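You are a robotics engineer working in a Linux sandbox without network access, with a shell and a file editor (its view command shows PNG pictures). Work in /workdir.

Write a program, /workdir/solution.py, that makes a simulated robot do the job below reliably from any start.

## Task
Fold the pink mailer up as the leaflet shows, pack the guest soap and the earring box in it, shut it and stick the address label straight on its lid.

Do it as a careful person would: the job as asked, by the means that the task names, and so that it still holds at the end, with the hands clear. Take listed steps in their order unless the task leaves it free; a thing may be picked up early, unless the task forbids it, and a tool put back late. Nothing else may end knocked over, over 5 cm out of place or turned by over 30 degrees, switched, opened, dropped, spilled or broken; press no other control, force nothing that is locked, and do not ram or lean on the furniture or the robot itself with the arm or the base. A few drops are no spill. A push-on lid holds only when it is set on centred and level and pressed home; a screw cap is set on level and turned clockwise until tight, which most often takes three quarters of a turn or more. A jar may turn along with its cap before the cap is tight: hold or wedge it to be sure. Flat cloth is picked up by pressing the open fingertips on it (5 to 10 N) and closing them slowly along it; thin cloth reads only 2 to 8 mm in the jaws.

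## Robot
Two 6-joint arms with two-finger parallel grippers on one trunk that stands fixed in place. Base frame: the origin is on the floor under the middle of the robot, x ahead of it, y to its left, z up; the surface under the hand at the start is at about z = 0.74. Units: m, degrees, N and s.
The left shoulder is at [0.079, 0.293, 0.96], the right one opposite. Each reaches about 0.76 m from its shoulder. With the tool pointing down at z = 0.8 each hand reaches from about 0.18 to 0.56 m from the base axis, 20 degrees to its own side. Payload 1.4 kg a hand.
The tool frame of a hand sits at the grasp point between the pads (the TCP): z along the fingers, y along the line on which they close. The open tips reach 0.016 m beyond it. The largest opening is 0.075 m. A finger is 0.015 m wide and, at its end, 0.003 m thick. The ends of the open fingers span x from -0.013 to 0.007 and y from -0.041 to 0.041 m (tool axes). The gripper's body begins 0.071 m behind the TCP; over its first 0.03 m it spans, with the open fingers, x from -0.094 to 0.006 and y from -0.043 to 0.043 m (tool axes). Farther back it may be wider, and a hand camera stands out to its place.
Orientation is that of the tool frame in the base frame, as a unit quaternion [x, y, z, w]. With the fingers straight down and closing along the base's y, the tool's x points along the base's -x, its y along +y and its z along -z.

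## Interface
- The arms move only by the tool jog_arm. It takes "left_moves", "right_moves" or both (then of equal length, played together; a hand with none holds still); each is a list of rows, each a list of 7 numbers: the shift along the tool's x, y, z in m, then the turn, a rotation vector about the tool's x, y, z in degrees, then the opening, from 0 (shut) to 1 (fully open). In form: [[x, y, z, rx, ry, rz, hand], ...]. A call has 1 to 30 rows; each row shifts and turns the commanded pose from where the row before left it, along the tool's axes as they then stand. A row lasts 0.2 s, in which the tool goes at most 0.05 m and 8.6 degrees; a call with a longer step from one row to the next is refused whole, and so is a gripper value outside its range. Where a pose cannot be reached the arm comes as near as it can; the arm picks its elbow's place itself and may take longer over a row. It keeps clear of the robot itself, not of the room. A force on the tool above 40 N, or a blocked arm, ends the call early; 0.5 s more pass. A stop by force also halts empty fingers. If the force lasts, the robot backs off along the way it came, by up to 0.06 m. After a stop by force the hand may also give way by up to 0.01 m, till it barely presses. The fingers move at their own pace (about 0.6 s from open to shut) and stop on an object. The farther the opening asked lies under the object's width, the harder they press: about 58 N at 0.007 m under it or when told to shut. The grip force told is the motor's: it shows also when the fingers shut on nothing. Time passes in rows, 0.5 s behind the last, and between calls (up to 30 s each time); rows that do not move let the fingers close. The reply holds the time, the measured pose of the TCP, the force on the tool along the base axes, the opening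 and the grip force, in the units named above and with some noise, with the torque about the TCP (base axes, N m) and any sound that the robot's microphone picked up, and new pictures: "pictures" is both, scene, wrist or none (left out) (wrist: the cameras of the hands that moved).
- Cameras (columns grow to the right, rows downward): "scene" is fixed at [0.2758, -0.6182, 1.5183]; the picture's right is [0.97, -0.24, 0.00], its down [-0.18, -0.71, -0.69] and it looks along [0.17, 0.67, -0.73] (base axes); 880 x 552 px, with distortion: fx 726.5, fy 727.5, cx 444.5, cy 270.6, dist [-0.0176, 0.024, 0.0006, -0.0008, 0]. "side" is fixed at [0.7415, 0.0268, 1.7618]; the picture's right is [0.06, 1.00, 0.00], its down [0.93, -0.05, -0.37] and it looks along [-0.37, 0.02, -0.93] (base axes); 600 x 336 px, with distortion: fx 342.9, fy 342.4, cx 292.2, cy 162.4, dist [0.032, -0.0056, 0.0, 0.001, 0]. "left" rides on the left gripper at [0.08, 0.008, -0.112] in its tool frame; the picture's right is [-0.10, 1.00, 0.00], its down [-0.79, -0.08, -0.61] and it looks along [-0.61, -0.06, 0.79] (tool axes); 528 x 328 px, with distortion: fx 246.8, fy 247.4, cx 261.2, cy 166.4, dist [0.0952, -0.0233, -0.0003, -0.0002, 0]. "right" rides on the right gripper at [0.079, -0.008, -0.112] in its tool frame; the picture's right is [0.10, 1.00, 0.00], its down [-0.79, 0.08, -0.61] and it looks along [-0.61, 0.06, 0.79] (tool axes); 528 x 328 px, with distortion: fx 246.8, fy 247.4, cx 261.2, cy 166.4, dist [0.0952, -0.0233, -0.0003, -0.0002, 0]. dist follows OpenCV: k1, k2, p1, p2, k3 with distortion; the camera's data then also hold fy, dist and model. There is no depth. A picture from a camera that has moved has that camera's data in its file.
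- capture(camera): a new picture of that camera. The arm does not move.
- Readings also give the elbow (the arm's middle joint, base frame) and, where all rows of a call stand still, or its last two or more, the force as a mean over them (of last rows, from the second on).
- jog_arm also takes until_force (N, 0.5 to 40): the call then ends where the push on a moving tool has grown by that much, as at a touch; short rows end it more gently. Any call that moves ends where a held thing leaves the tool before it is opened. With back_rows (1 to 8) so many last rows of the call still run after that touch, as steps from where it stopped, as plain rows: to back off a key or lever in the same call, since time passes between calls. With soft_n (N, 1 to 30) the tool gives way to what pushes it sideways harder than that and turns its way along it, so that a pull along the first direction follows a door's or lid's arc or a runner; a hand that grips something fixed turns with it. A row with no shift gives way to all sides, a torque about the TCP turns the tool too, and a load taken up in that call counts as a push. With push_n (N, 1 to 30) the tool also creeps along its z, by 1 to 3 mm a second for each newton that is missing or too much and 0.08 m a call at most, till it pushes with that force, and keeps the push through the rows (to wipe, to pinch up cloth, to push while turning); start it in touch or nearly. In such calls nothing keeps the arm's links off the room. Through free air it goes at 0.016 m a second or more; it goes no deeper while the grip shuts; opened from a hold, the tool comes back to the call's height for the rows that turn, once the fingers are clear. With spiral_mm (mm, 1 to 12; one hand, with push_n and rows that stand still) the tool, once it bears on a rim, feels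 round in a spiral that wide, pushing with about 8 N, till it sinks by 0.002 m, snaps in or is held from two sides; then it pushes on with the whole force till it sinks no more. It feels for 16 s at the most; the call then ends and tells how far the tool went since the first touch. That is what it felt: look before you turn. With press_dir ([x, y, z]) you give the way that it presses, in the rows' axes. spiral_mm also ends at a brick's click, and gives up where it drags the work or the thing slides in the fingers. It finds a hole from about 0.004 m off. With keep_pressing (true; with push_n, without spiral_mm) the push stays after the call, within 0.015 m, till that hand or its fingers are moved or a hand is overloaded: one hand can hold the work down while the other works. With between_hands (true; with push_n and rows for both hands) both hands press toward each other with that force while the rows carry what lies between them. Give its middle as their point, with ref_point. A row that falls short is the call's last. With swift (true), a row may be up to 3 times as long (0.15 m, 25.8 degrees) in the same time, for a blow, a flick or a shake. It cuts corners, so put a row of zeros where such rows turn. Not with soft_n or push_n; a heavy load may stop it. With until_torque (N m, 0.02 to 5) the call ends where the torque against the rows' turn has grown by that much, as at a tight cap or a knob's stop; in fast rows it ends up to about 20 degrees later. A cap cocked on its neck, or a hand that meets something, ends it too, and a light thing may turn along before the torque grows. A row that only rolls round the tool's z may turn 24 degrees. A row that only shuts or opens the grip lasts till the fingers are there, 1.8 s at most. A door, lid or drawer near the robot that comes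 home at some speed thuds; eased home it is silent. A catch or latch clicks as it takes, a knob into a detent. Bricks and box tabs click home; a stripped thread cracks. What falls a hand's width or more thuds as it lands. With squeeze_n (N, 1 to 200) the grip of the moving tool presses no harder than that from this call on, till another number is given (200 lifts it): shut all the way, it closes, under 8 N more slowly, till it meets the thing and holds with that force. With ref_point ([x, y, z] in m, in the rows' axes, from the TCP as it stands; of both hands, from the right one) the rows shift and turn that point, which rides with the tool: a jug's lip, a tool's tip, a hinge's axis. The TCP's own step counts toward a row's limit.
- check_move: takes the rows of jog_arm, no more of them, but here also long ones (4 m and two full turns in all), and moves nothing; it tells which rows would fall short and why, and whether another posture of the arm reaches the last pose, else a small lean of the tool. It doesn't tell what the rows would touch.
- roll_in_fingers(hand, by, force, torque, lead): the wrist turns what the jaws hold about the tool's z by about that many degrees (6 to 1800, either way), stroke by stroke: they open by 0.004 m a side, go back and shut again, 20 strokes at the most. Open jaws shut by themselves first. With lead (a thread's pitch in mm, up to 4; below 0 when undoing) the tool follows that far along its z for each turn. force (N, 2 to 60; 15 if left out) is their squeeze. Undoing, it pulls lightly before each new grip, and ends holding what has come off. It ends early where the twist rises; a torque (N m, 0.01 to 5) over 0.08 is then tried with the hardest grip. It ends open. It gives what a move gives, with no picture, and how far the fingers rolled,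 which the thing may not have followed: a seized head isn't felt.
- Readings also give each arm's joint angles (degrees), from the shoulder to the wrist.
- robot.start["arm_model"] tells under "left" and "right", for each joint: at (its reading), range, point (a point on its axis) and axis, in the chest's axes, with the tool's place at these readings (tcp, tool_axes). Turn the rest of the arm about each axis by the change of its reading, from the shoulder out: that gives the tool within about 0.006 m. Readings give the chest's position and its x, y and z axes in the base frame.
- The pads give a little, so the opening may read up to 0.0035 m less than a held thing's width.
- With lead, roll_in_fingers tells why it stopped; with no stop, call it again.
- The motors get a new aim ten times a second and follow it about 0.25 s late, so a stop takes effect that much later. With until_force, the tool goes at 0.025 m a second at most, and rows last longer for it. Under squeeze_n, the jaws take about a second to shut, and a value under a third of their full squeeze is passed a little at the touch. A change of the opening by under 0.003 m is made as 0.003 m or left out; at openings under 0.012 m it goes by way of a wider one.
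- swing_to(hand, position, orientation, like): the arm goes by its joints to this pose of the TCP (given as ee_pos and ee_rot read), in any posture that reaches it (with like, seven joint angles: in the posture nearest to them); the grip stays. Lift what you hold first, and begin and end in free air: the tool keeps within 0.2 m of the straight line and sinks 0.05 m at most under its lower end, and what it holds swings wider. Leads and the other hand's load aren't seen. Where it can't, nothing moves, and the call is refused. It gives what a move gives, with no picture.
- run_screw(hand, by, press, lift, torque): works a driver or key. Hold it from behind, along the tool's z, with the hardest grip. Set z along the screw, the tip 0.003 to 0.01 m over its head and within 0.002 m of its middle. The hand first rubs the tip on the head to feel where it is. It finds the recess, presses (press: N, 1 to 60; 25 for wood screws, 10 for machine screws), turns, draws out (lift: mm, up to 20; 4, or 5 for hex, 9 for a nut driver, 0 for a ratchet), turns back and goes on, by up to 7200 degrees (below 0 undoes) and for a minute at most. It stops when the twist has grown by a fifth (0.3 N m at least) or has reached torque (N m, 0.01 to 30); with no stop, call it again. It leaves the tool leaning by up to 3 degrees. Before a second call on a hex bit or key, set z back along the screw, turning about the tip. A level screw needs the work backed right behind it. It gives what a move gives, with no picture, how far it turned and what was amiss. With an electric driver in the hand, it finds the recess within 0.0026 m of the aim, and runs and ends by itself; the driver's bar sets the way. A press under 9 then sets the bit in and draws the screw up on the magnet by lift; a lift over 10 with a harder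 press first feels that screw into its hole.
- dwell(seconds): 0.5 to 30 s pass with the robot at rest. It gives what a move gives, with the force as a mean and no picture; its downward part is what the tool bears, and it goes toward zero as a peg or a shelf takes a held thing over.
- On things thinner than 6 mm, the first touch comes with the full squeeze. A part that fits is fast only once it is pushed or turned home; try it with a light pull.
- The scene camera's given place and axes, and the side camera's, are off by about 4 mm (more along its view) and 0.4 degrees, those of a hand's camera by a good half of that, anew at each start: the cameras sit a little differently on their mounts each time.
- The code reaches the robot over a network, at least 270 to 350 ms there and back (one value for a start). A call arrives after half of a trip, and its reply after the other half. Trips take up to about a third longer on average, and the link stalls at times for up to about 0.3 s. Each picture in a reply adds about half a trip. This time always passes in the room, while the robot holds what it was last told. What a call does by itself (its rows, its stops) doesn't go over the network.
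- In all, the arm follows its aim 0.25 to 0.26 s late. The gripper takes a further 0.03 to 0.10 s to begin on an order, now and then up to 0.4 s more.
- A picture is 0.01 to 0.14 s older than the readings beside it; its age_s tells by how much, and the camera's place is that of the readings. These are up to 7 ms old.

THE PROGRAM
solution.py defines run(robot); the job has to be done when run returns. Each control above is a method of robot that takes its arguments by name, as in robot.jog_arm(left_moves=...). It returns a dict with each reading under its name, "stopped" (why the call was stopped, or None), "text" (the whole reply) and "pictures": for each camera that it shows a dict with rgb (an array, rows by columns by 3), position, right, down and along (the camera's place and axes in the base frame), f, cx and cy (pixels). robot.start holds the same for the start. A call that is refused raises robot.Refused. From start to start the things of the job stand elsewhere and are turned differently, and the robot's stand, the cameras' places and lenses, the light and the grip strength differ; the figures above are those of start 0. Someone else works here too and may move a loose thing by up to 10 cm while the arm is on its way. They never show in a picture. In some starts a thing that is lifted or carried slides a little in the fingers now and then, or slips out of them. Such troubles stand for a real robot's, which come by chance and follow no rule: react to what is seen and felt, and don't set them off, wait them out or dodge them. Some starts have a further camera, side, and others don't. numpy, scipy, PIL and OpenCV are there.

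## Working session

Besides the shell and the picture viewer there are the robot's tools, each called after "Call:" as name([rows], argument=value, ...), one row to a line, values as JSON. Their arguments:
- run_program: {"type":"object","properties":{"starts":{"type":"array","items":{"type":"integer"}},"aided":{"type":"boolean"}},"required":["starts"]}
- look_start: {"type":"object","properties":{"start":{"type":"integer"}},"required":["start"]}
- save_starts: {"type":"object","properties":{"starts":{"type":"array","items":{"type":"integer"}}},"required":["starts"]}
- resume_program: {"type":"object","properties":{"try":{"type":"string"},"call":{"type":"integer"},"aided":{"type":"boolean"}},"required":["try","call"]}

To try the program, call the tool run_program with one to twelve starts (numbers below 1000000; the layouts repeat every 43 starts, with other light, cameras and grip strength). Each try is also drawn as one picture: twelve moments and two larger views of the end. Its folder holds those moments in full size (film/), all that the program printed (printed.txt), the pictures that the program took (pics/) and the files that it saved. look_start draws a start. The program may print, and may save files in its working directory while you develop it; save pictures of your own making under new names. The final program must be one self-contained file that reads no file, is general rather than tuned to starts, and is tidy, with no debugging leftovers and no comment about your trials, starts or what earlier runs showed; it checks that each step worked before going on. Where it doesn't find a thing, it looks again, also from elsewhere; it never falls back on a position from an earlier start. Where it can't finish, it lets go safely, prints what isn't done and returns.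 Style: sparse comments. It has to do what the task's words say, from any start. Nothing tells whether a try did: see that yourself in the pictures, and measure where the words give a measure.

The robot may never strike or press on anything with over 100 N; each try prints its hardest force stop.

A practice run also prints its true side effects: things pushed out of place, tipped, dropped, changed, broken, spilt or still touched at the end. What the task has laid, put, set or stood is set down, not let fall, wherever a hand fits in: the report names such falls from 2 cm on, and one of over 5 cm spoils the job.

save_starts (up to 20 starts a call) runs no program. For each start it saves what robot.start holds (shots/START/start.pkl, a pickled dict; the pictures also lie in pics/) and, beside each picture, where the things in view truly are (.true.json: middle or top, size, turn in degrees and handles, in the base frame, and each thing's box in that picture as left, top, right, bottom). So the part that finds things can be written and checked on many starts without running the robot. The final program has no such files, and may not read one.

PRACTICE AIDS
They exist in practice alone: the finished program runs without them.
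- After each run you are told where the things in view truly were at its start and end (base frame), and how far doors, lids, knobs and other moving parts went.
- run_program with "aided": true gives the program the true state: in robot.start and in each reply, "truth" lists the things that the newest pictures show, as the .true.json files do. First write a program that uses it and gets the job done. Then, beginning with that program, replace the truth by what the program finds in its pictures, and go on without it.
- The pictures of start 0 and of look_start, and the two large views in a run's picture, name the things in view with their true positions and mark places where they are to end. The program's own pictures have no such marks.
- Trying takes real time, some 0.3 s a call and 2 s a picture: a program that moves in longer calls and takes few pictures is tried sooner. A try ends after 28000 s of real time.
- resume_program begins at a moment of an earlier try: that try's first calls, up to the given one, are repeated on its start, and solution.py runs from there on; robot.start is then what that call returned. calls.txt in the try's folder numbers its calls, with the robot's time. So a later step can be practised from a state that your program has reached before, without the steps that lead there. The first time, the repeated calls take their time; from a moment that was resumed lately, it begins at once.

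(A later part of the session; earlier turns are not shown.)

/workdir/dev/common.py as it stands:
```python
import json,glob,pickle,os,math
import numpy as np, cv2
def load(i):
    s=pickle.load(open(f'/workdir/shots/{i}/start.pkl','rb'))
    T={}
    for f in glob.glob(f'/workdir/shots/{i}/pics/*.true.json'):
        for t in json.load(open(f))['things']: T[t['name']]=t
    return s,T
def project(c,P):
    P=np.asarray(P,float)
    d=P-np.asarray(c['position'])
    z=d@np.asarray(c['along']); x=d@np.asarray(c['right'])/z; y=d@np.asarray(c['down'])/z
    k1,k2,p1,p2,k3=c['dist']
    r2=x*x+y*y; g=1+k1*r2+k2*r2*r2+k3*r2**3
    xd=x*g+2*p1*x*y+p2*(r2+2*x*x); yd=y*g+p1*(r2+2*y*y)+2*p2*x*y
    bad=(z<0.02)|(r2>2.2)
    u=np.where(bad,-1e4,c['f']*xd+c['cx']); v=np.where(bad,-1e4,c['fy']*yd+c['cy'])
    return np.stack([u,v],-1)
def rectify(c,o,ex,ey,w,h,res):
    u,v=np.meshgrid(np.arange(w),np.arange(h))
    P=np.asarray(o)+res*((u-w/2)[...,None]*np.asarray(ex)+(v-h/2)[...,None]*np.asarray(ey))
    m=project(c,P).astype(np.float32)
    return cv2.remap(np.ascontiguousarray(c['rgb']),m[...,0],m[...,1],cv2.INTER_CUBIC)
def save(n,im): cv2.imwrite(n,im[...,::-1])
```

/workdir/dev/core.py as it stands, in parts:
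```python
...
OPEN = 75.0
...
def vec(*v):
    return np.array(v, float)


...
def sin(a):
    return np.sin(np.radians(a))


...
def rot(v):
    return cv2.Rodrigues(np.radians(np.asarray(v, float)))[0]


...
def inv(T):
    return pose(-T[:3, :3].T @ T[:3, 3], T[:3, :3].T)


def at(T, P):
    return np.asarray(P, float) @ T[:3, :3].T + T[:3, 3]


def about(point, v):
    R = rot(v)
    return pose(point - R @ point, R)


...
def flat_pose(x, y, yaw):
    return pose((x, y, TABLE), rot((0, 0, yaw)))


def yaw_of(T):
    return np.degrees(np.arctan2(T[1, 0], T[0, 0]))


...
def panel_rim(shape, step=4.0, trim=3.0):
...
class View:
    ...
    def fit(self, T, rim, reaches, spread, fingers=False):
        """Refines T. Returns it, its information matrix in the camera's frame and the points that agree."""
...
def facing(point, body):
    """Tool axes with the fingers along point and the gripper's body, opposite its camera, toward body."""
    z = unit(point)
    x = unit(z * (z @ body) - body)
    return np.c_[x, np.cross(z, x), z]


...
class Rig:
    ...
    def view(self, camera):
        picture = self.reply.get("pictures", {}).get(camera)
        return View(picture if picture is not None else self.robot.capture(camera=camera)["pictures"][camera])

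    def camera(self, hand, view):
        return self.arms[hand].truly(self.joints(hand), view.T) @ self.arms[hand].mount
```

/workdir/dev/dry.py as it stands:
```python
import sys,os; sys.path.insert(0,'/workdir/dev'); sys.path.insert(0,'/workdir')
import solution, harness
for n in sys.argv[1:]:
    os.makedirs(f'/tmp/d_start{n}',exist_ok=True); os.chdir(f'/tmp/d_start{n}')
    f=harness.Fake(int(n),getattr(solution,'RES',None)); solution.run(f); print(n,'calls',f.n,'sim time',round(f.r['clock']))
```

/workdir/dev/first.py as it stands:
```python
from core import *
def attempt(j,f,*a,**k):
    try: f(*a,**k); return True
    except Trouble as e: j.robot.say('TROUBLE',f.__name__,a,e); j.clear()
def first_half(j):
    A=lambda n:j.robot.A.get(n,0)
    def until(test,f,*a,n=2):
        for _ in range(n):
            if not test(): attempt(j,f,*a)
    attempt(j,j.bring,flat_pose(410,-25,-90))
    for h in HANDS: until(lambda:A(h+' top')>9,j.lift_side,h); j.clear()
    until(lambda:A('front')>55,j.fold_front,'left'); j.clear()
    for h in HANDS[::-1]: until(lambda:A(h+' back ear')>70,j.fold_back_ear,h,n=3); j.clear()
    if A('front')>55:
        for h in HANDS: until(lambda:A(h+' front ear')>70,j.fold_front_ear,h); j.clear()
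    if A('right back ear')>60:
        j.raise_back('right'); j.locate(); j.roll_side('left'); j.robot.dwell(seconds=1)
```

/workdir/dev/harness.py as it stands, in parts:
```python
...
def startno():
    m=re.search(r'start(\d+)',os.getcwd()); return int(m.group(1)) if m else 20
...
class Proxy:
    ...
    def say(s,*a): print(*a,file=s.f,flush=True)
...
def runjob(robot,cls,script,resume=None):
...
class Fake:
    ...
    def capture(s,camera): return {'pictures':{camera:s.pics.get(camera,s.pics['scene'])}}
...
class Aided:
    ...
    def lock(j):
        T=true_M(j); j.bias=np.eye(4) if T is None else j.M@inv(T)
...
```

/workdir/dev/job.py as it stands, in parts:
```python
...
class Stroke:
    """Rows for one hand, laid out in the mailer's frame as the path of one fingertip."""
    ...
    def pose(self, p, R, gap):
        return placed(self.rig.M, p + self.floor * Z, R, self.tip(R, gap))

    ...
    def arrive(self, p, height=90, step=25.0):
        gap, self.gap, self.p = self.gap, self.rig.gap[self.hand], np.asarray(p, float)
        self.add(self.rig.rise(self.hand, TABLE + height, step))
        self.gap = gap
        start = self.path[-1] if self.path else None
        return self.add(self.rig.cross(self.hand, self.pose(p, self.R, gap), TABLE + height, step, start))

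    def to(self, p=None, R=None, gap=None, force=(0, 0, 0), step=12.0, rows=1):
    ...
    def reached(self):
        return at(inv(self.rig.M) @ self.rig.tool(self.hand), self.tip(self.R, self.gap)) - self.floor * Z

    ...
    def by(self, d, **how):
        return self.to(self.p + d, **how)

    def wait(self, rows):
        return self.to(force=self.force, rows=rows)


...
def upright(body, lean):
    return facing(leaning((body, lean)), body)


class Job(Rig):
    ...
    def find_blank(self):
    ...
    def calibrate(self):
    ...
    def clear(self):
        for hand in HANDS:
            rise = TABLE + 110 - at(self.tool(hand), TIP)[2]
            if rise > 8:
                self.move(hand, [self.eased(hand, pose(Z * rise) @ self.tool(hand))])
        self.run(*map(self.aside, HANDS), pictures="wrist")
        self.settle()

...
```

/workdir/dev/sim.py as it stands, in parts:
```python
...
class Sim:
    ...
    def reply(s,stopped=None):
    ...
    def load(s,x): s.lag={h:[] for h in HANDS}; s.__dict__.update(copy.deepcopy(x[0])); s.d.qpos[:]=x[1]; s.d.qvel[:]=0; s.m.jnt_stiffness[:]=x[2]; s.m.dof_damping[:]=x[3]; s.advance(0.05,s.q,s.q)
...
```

```bash
cd /workdir; python3 - <<'E'
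import pickle,numpy as np,cv2
ims=[]
for r,ns in (('106',(7,8,10,15)),('149',(11,12,13,20)),('63',(8,10,12,15))):
    L={e['n']:e for e in pickle.load(open(f'/workdir/runs/029_start{r}/log.pkl','rb'))}
    for n in ns:
        im=np.ascontiguousarray(L[n]['pictures']['right']['rgb'])[0:240,140:380]; im=(255*(im/255.)**0.7).astype(np.uint8); im=cv2.resize(im,(360,360),interpolation=cv2.INTER_CUBIC); cv2.putText(im,f'{r}:{n}',(4,14),0,.5,(255,255,0),1); ims.append(im)
    print(r,[(n,L[n]['right_width'],L[n]['right_moment']) for n in range(7,16)])
cv2.imwrite('out/a.png',np.vstack([np.hstack(ims[i:i+4]) for i in range(0,12,4)])[...,::-1])
E
```

```text
106 [(7, 0.0241, [-0.03, -0.07, 0.02]), (8, 0.0, [-0.01, -0.01, -0.27]), (9, 0.0, [0.04, 0.05, 0.3]), (10, 0.0, [0.01, 0.05, -0.31]), (11, 0.0, [0.02, 0.05, -0.08]), (12, 0.0, [0.05, -0.02, -0.31]), (13, 0.0, [0.02, -0.08, -0.24]), (14, 0.0, [-0.06, -0.07, -0.11]), (15, 0.0, [-0.14, -0.04, -0.3])]
149 [(7, 0.0241, [-0.02, -0.04, 0.0]), (8, 0.0, [-0.02, -0.07, -0.32]), (9, 0.0, [0.04, -0.01, -0.55]), (10, 0.0, [0.05, -0.01, -0.51]), (11, 0.0, [0.09, 0.03, 0.37]), (12, 0.0003, [-1.02, -0.42, -0.28]), (13, 0.0, [-0.06, -0.07, -0.06]), (14, 0.0, [0.07, -0.05, 0.04]), (15, 0.0, [-0.08, -0.06, -0.04])]
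63 [(7, 0.024, [-0.05, -0.08, 0.02]), (8, 0.0, [0.09, -0.04, -0.04]), (9, 0.0, [-0.11, -0.16, -0.31]), (10, 0.0, [0.3, 0.08, 0.41]), (11, 0.0, [0.33, 0.09, 0.24]), (12, 0.0, [0.01, -0.06, 0.04]), (13, 0.0, [0.09, -0.08, 0.05]), (14, 0.0, [0.05, -0.03, -0.05]), (15, 0.0, [0.04, 0.0, 0.03])]
```

View /workdir/out/a.png

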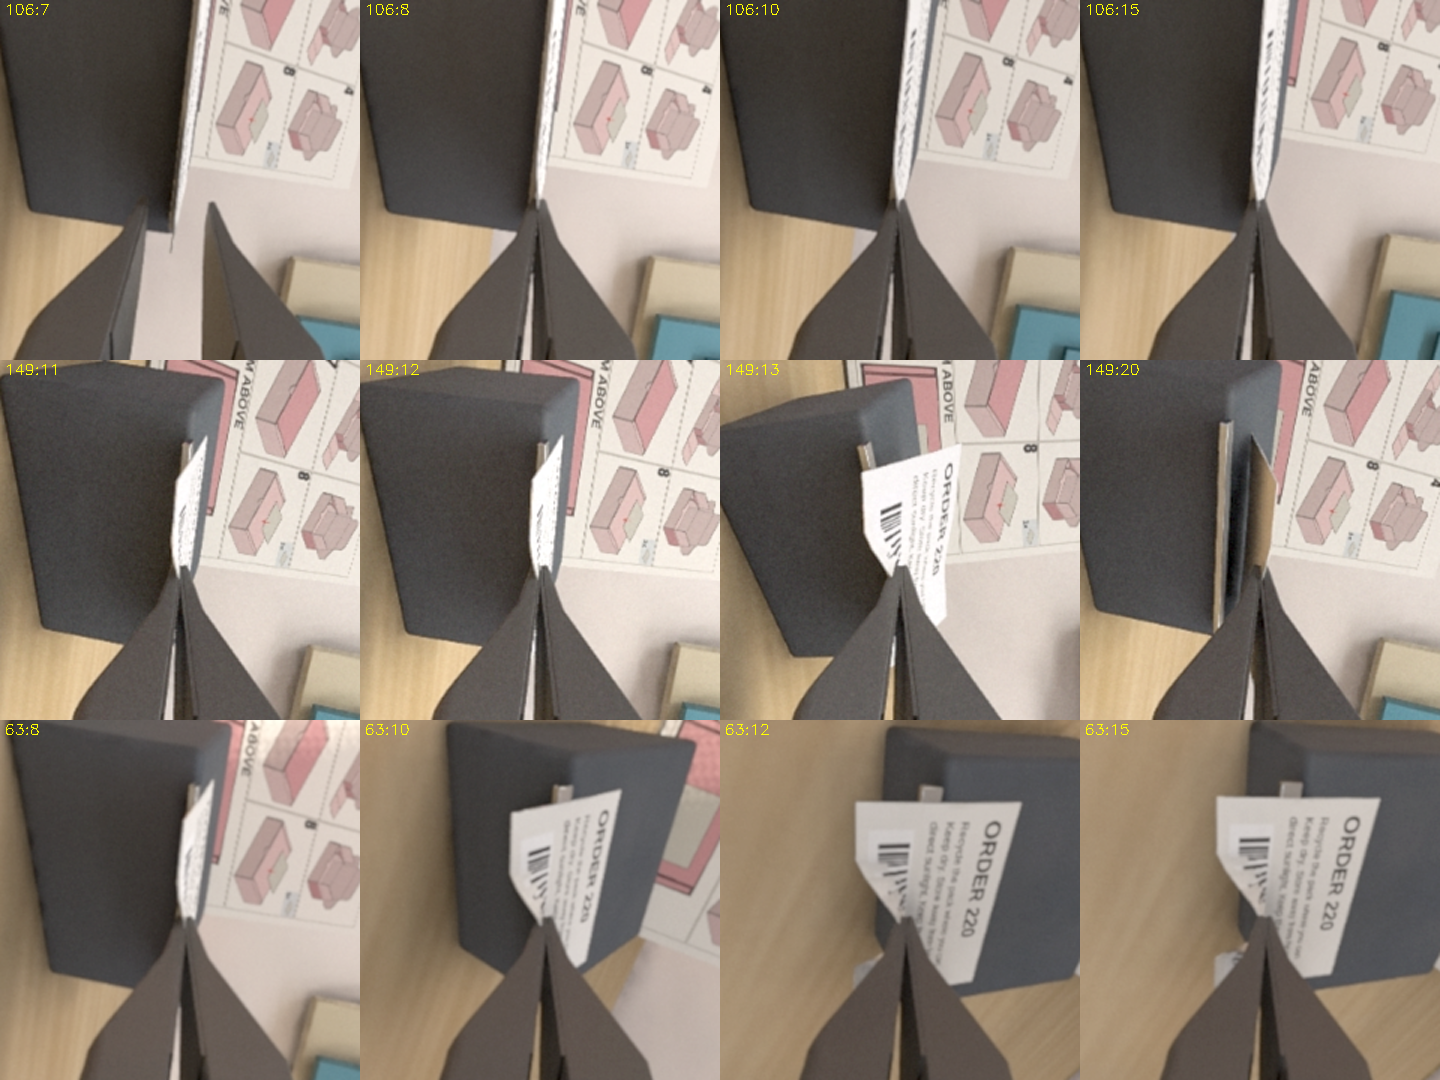

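```bash
cd /workdir
cat > solution.py <<'E'
import sys; sys.path.insert(0,'/workdir/dev')
from harness import *
from job import *
from first import *
RES=None
class J(Aided,Job): pass
rim=panel_rim([(-45,-33),(45,-33),(45,33),(-45,33)],3); rim[:,0,2]=0
def grip(turn,pitch,side): return rot(-X*pitch)@rot(Z*turn)@facing(Y,side*X)
def script(j):
    turn,pitch,sense,piv={20:(0,15,1,0),4:(0,24,-1,0),38:(20,25,1,35),33:(30,22,-1,-35)}[startno()]
    j.find_blank(); j.calibrate(); j.lock(); M0=j.M; b0=j.bias
    t=j.robot.O.get('address label') or common.load(startno())[1]['address label']
    j.M=j.bias@flat_pose(1000*t['centre'][0],1000*t['centre'][1],t['yaw'])
    j.run(Stroke(j,'right',upright(Y,25),gap=OPEN).arrive((0,-30,130),130),pictures='wrist')
    if not isinstance(j.robot.rb,Fake):
        v=j.view('right'); v.T=j.camera('right',v); v.pink=v.log.min(2); v.dark=-9
        T,_,good=v.fit(inv(v.T)@j.M@pose((0,0,75.3)),rim,(22,12,6,3,3),[15]*3+[2]*3); P=v.T@T
        M=pose(P[:3,3]-Z*75,rot(Z*yaw_of(P))); j.bias=M@inv(j.M)@j.bias; j.M=M
    R=grip(turn,pitch,1); p=vec(-6*sin(turn),-20,75+10*sin(pitch)); z=R[:,2]
    st=Stroke(j,'right',R,gap=24).arrive(p-35*z*(1,1,0),150).to(p,step=8); j.run(st,pictures='wrist')
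    j.run(st.to(p+0.6*(p-st.reached())).wait(1),pictures='wrist')
    j.run(st.to(gap=0).wait(2),pictures='wrist')
    go=lambda s,c='wrist':j.run(s.wait(1),pictures=c)
    p0=st.p; top=0
    for a in range(4,30,3):
        T=about(vec(piv,0,75),Y*sense*a); go(st.to(at(T,p0),T[:3,:3]@R))
        m=j.M[:3,:3].T@np.array(j.reply['right_moment']); j.robot.say('   roll',a,np.round(100*m))
        if top>0.5 and abs(m[1])<0.5*top: break
        top=max(top,abs(m[1]))
    go(st.to(p0+Z*22,R)); go(st.by(vec(0,-10,25)))
    j.bias=b0; j.M=flat_pose(M0[0,3],M0[1,3],-45-turn); R=grip(turn,max(22,pitch),1); p=p*(1,1,0)+Z*3
    st=Stroke(j,'right',R).arrive(p+Z*45,130); j.run(st,pictures='wrist')
    for h in (28,16,8): go(st.to(p+Z*h,step=6))
    pin=j.pin('left',(-28,22),6,lean=30,tilt=0,heading=-30); j.run(pin,st.wait(1),pictures='wrist')
    go(st.to(gap=8).by(Z*3))
    for d in (12,25,30): go(st.by(-d*R[:,2]*(1,1,0),step=6))
    j.run(st.by(Z*60+X*70,step=25),pictures='wrist')
    j.run(pin.to().by(Z*60,step=20),pictures='wrist')
    j.clear(); j.robot.capture(camera='scene')
def run(robot): runjob(robot,J,script,RES)
E
python3 dev/dry.py 20 4 38 33 2>&1 | grep -v '^  ' | grep -v 'clearance ([3-5][0-9]'
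```

```text
Traceback (most recent call last):
core.Unreachable: a pose lies beyond a joint's range
Traceback (most recent call last):
core.Unreachable: a pose lies beyond a joint's range
Traceback (most recent call last):
core.Unreachable: a pose lies beyond a joint's range
20 calls 27 sim time 60
4 calls 33 sim time 73
38 calls 22 sim time 51
call 25 clearance (27, 'finger', 'tip', 1)
33 calls 25 sim time 58
```

```bash
cd /workdir; ls; ls dev; wc -l dev/*.py solution.py
```

```text
dev
out
pics
runs
shots
solution.py
start0
__pycache__
common.py
core.py
dry.py
exp.py
first.py
fric.py
geom.py
harness.py
job.py
job_old.py
kfit.py
kin.py
lib.py
lo.sh
local.py
outl.py
pics.py
replay.py
sheet.py
show.py
sim.py
stiff.py
summ.py
t_fing.py
t_fing2.py
wfit.py
    24 dev/common.py
   599 dev/core.py
     5 dev/dry.py
    96 dev/exp.py
    17 dev/first.py
    29 dev/fric.py
    26 dev/geom.py
   130 dev/harness.py
   392 dev/job.py
   155 dev/job_old.py
    24 dev/kfit.py
    24 dev/kin.py
    74 dev/lib.py
    18 dev/local.py
    59 dev/outl.py
     8 dev/pics.py
    16 dev/replay.py
    20 dev/sheet.py
    12 dev/show.py
   142 dev/sim.py
    22 dev/stiff.py
    15 dev/summ.py
    26 dev/t_fing.py
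    15 dev/t_fing2.py
    35 dev/wfit.py
    40 solution.py
  2023 total
```

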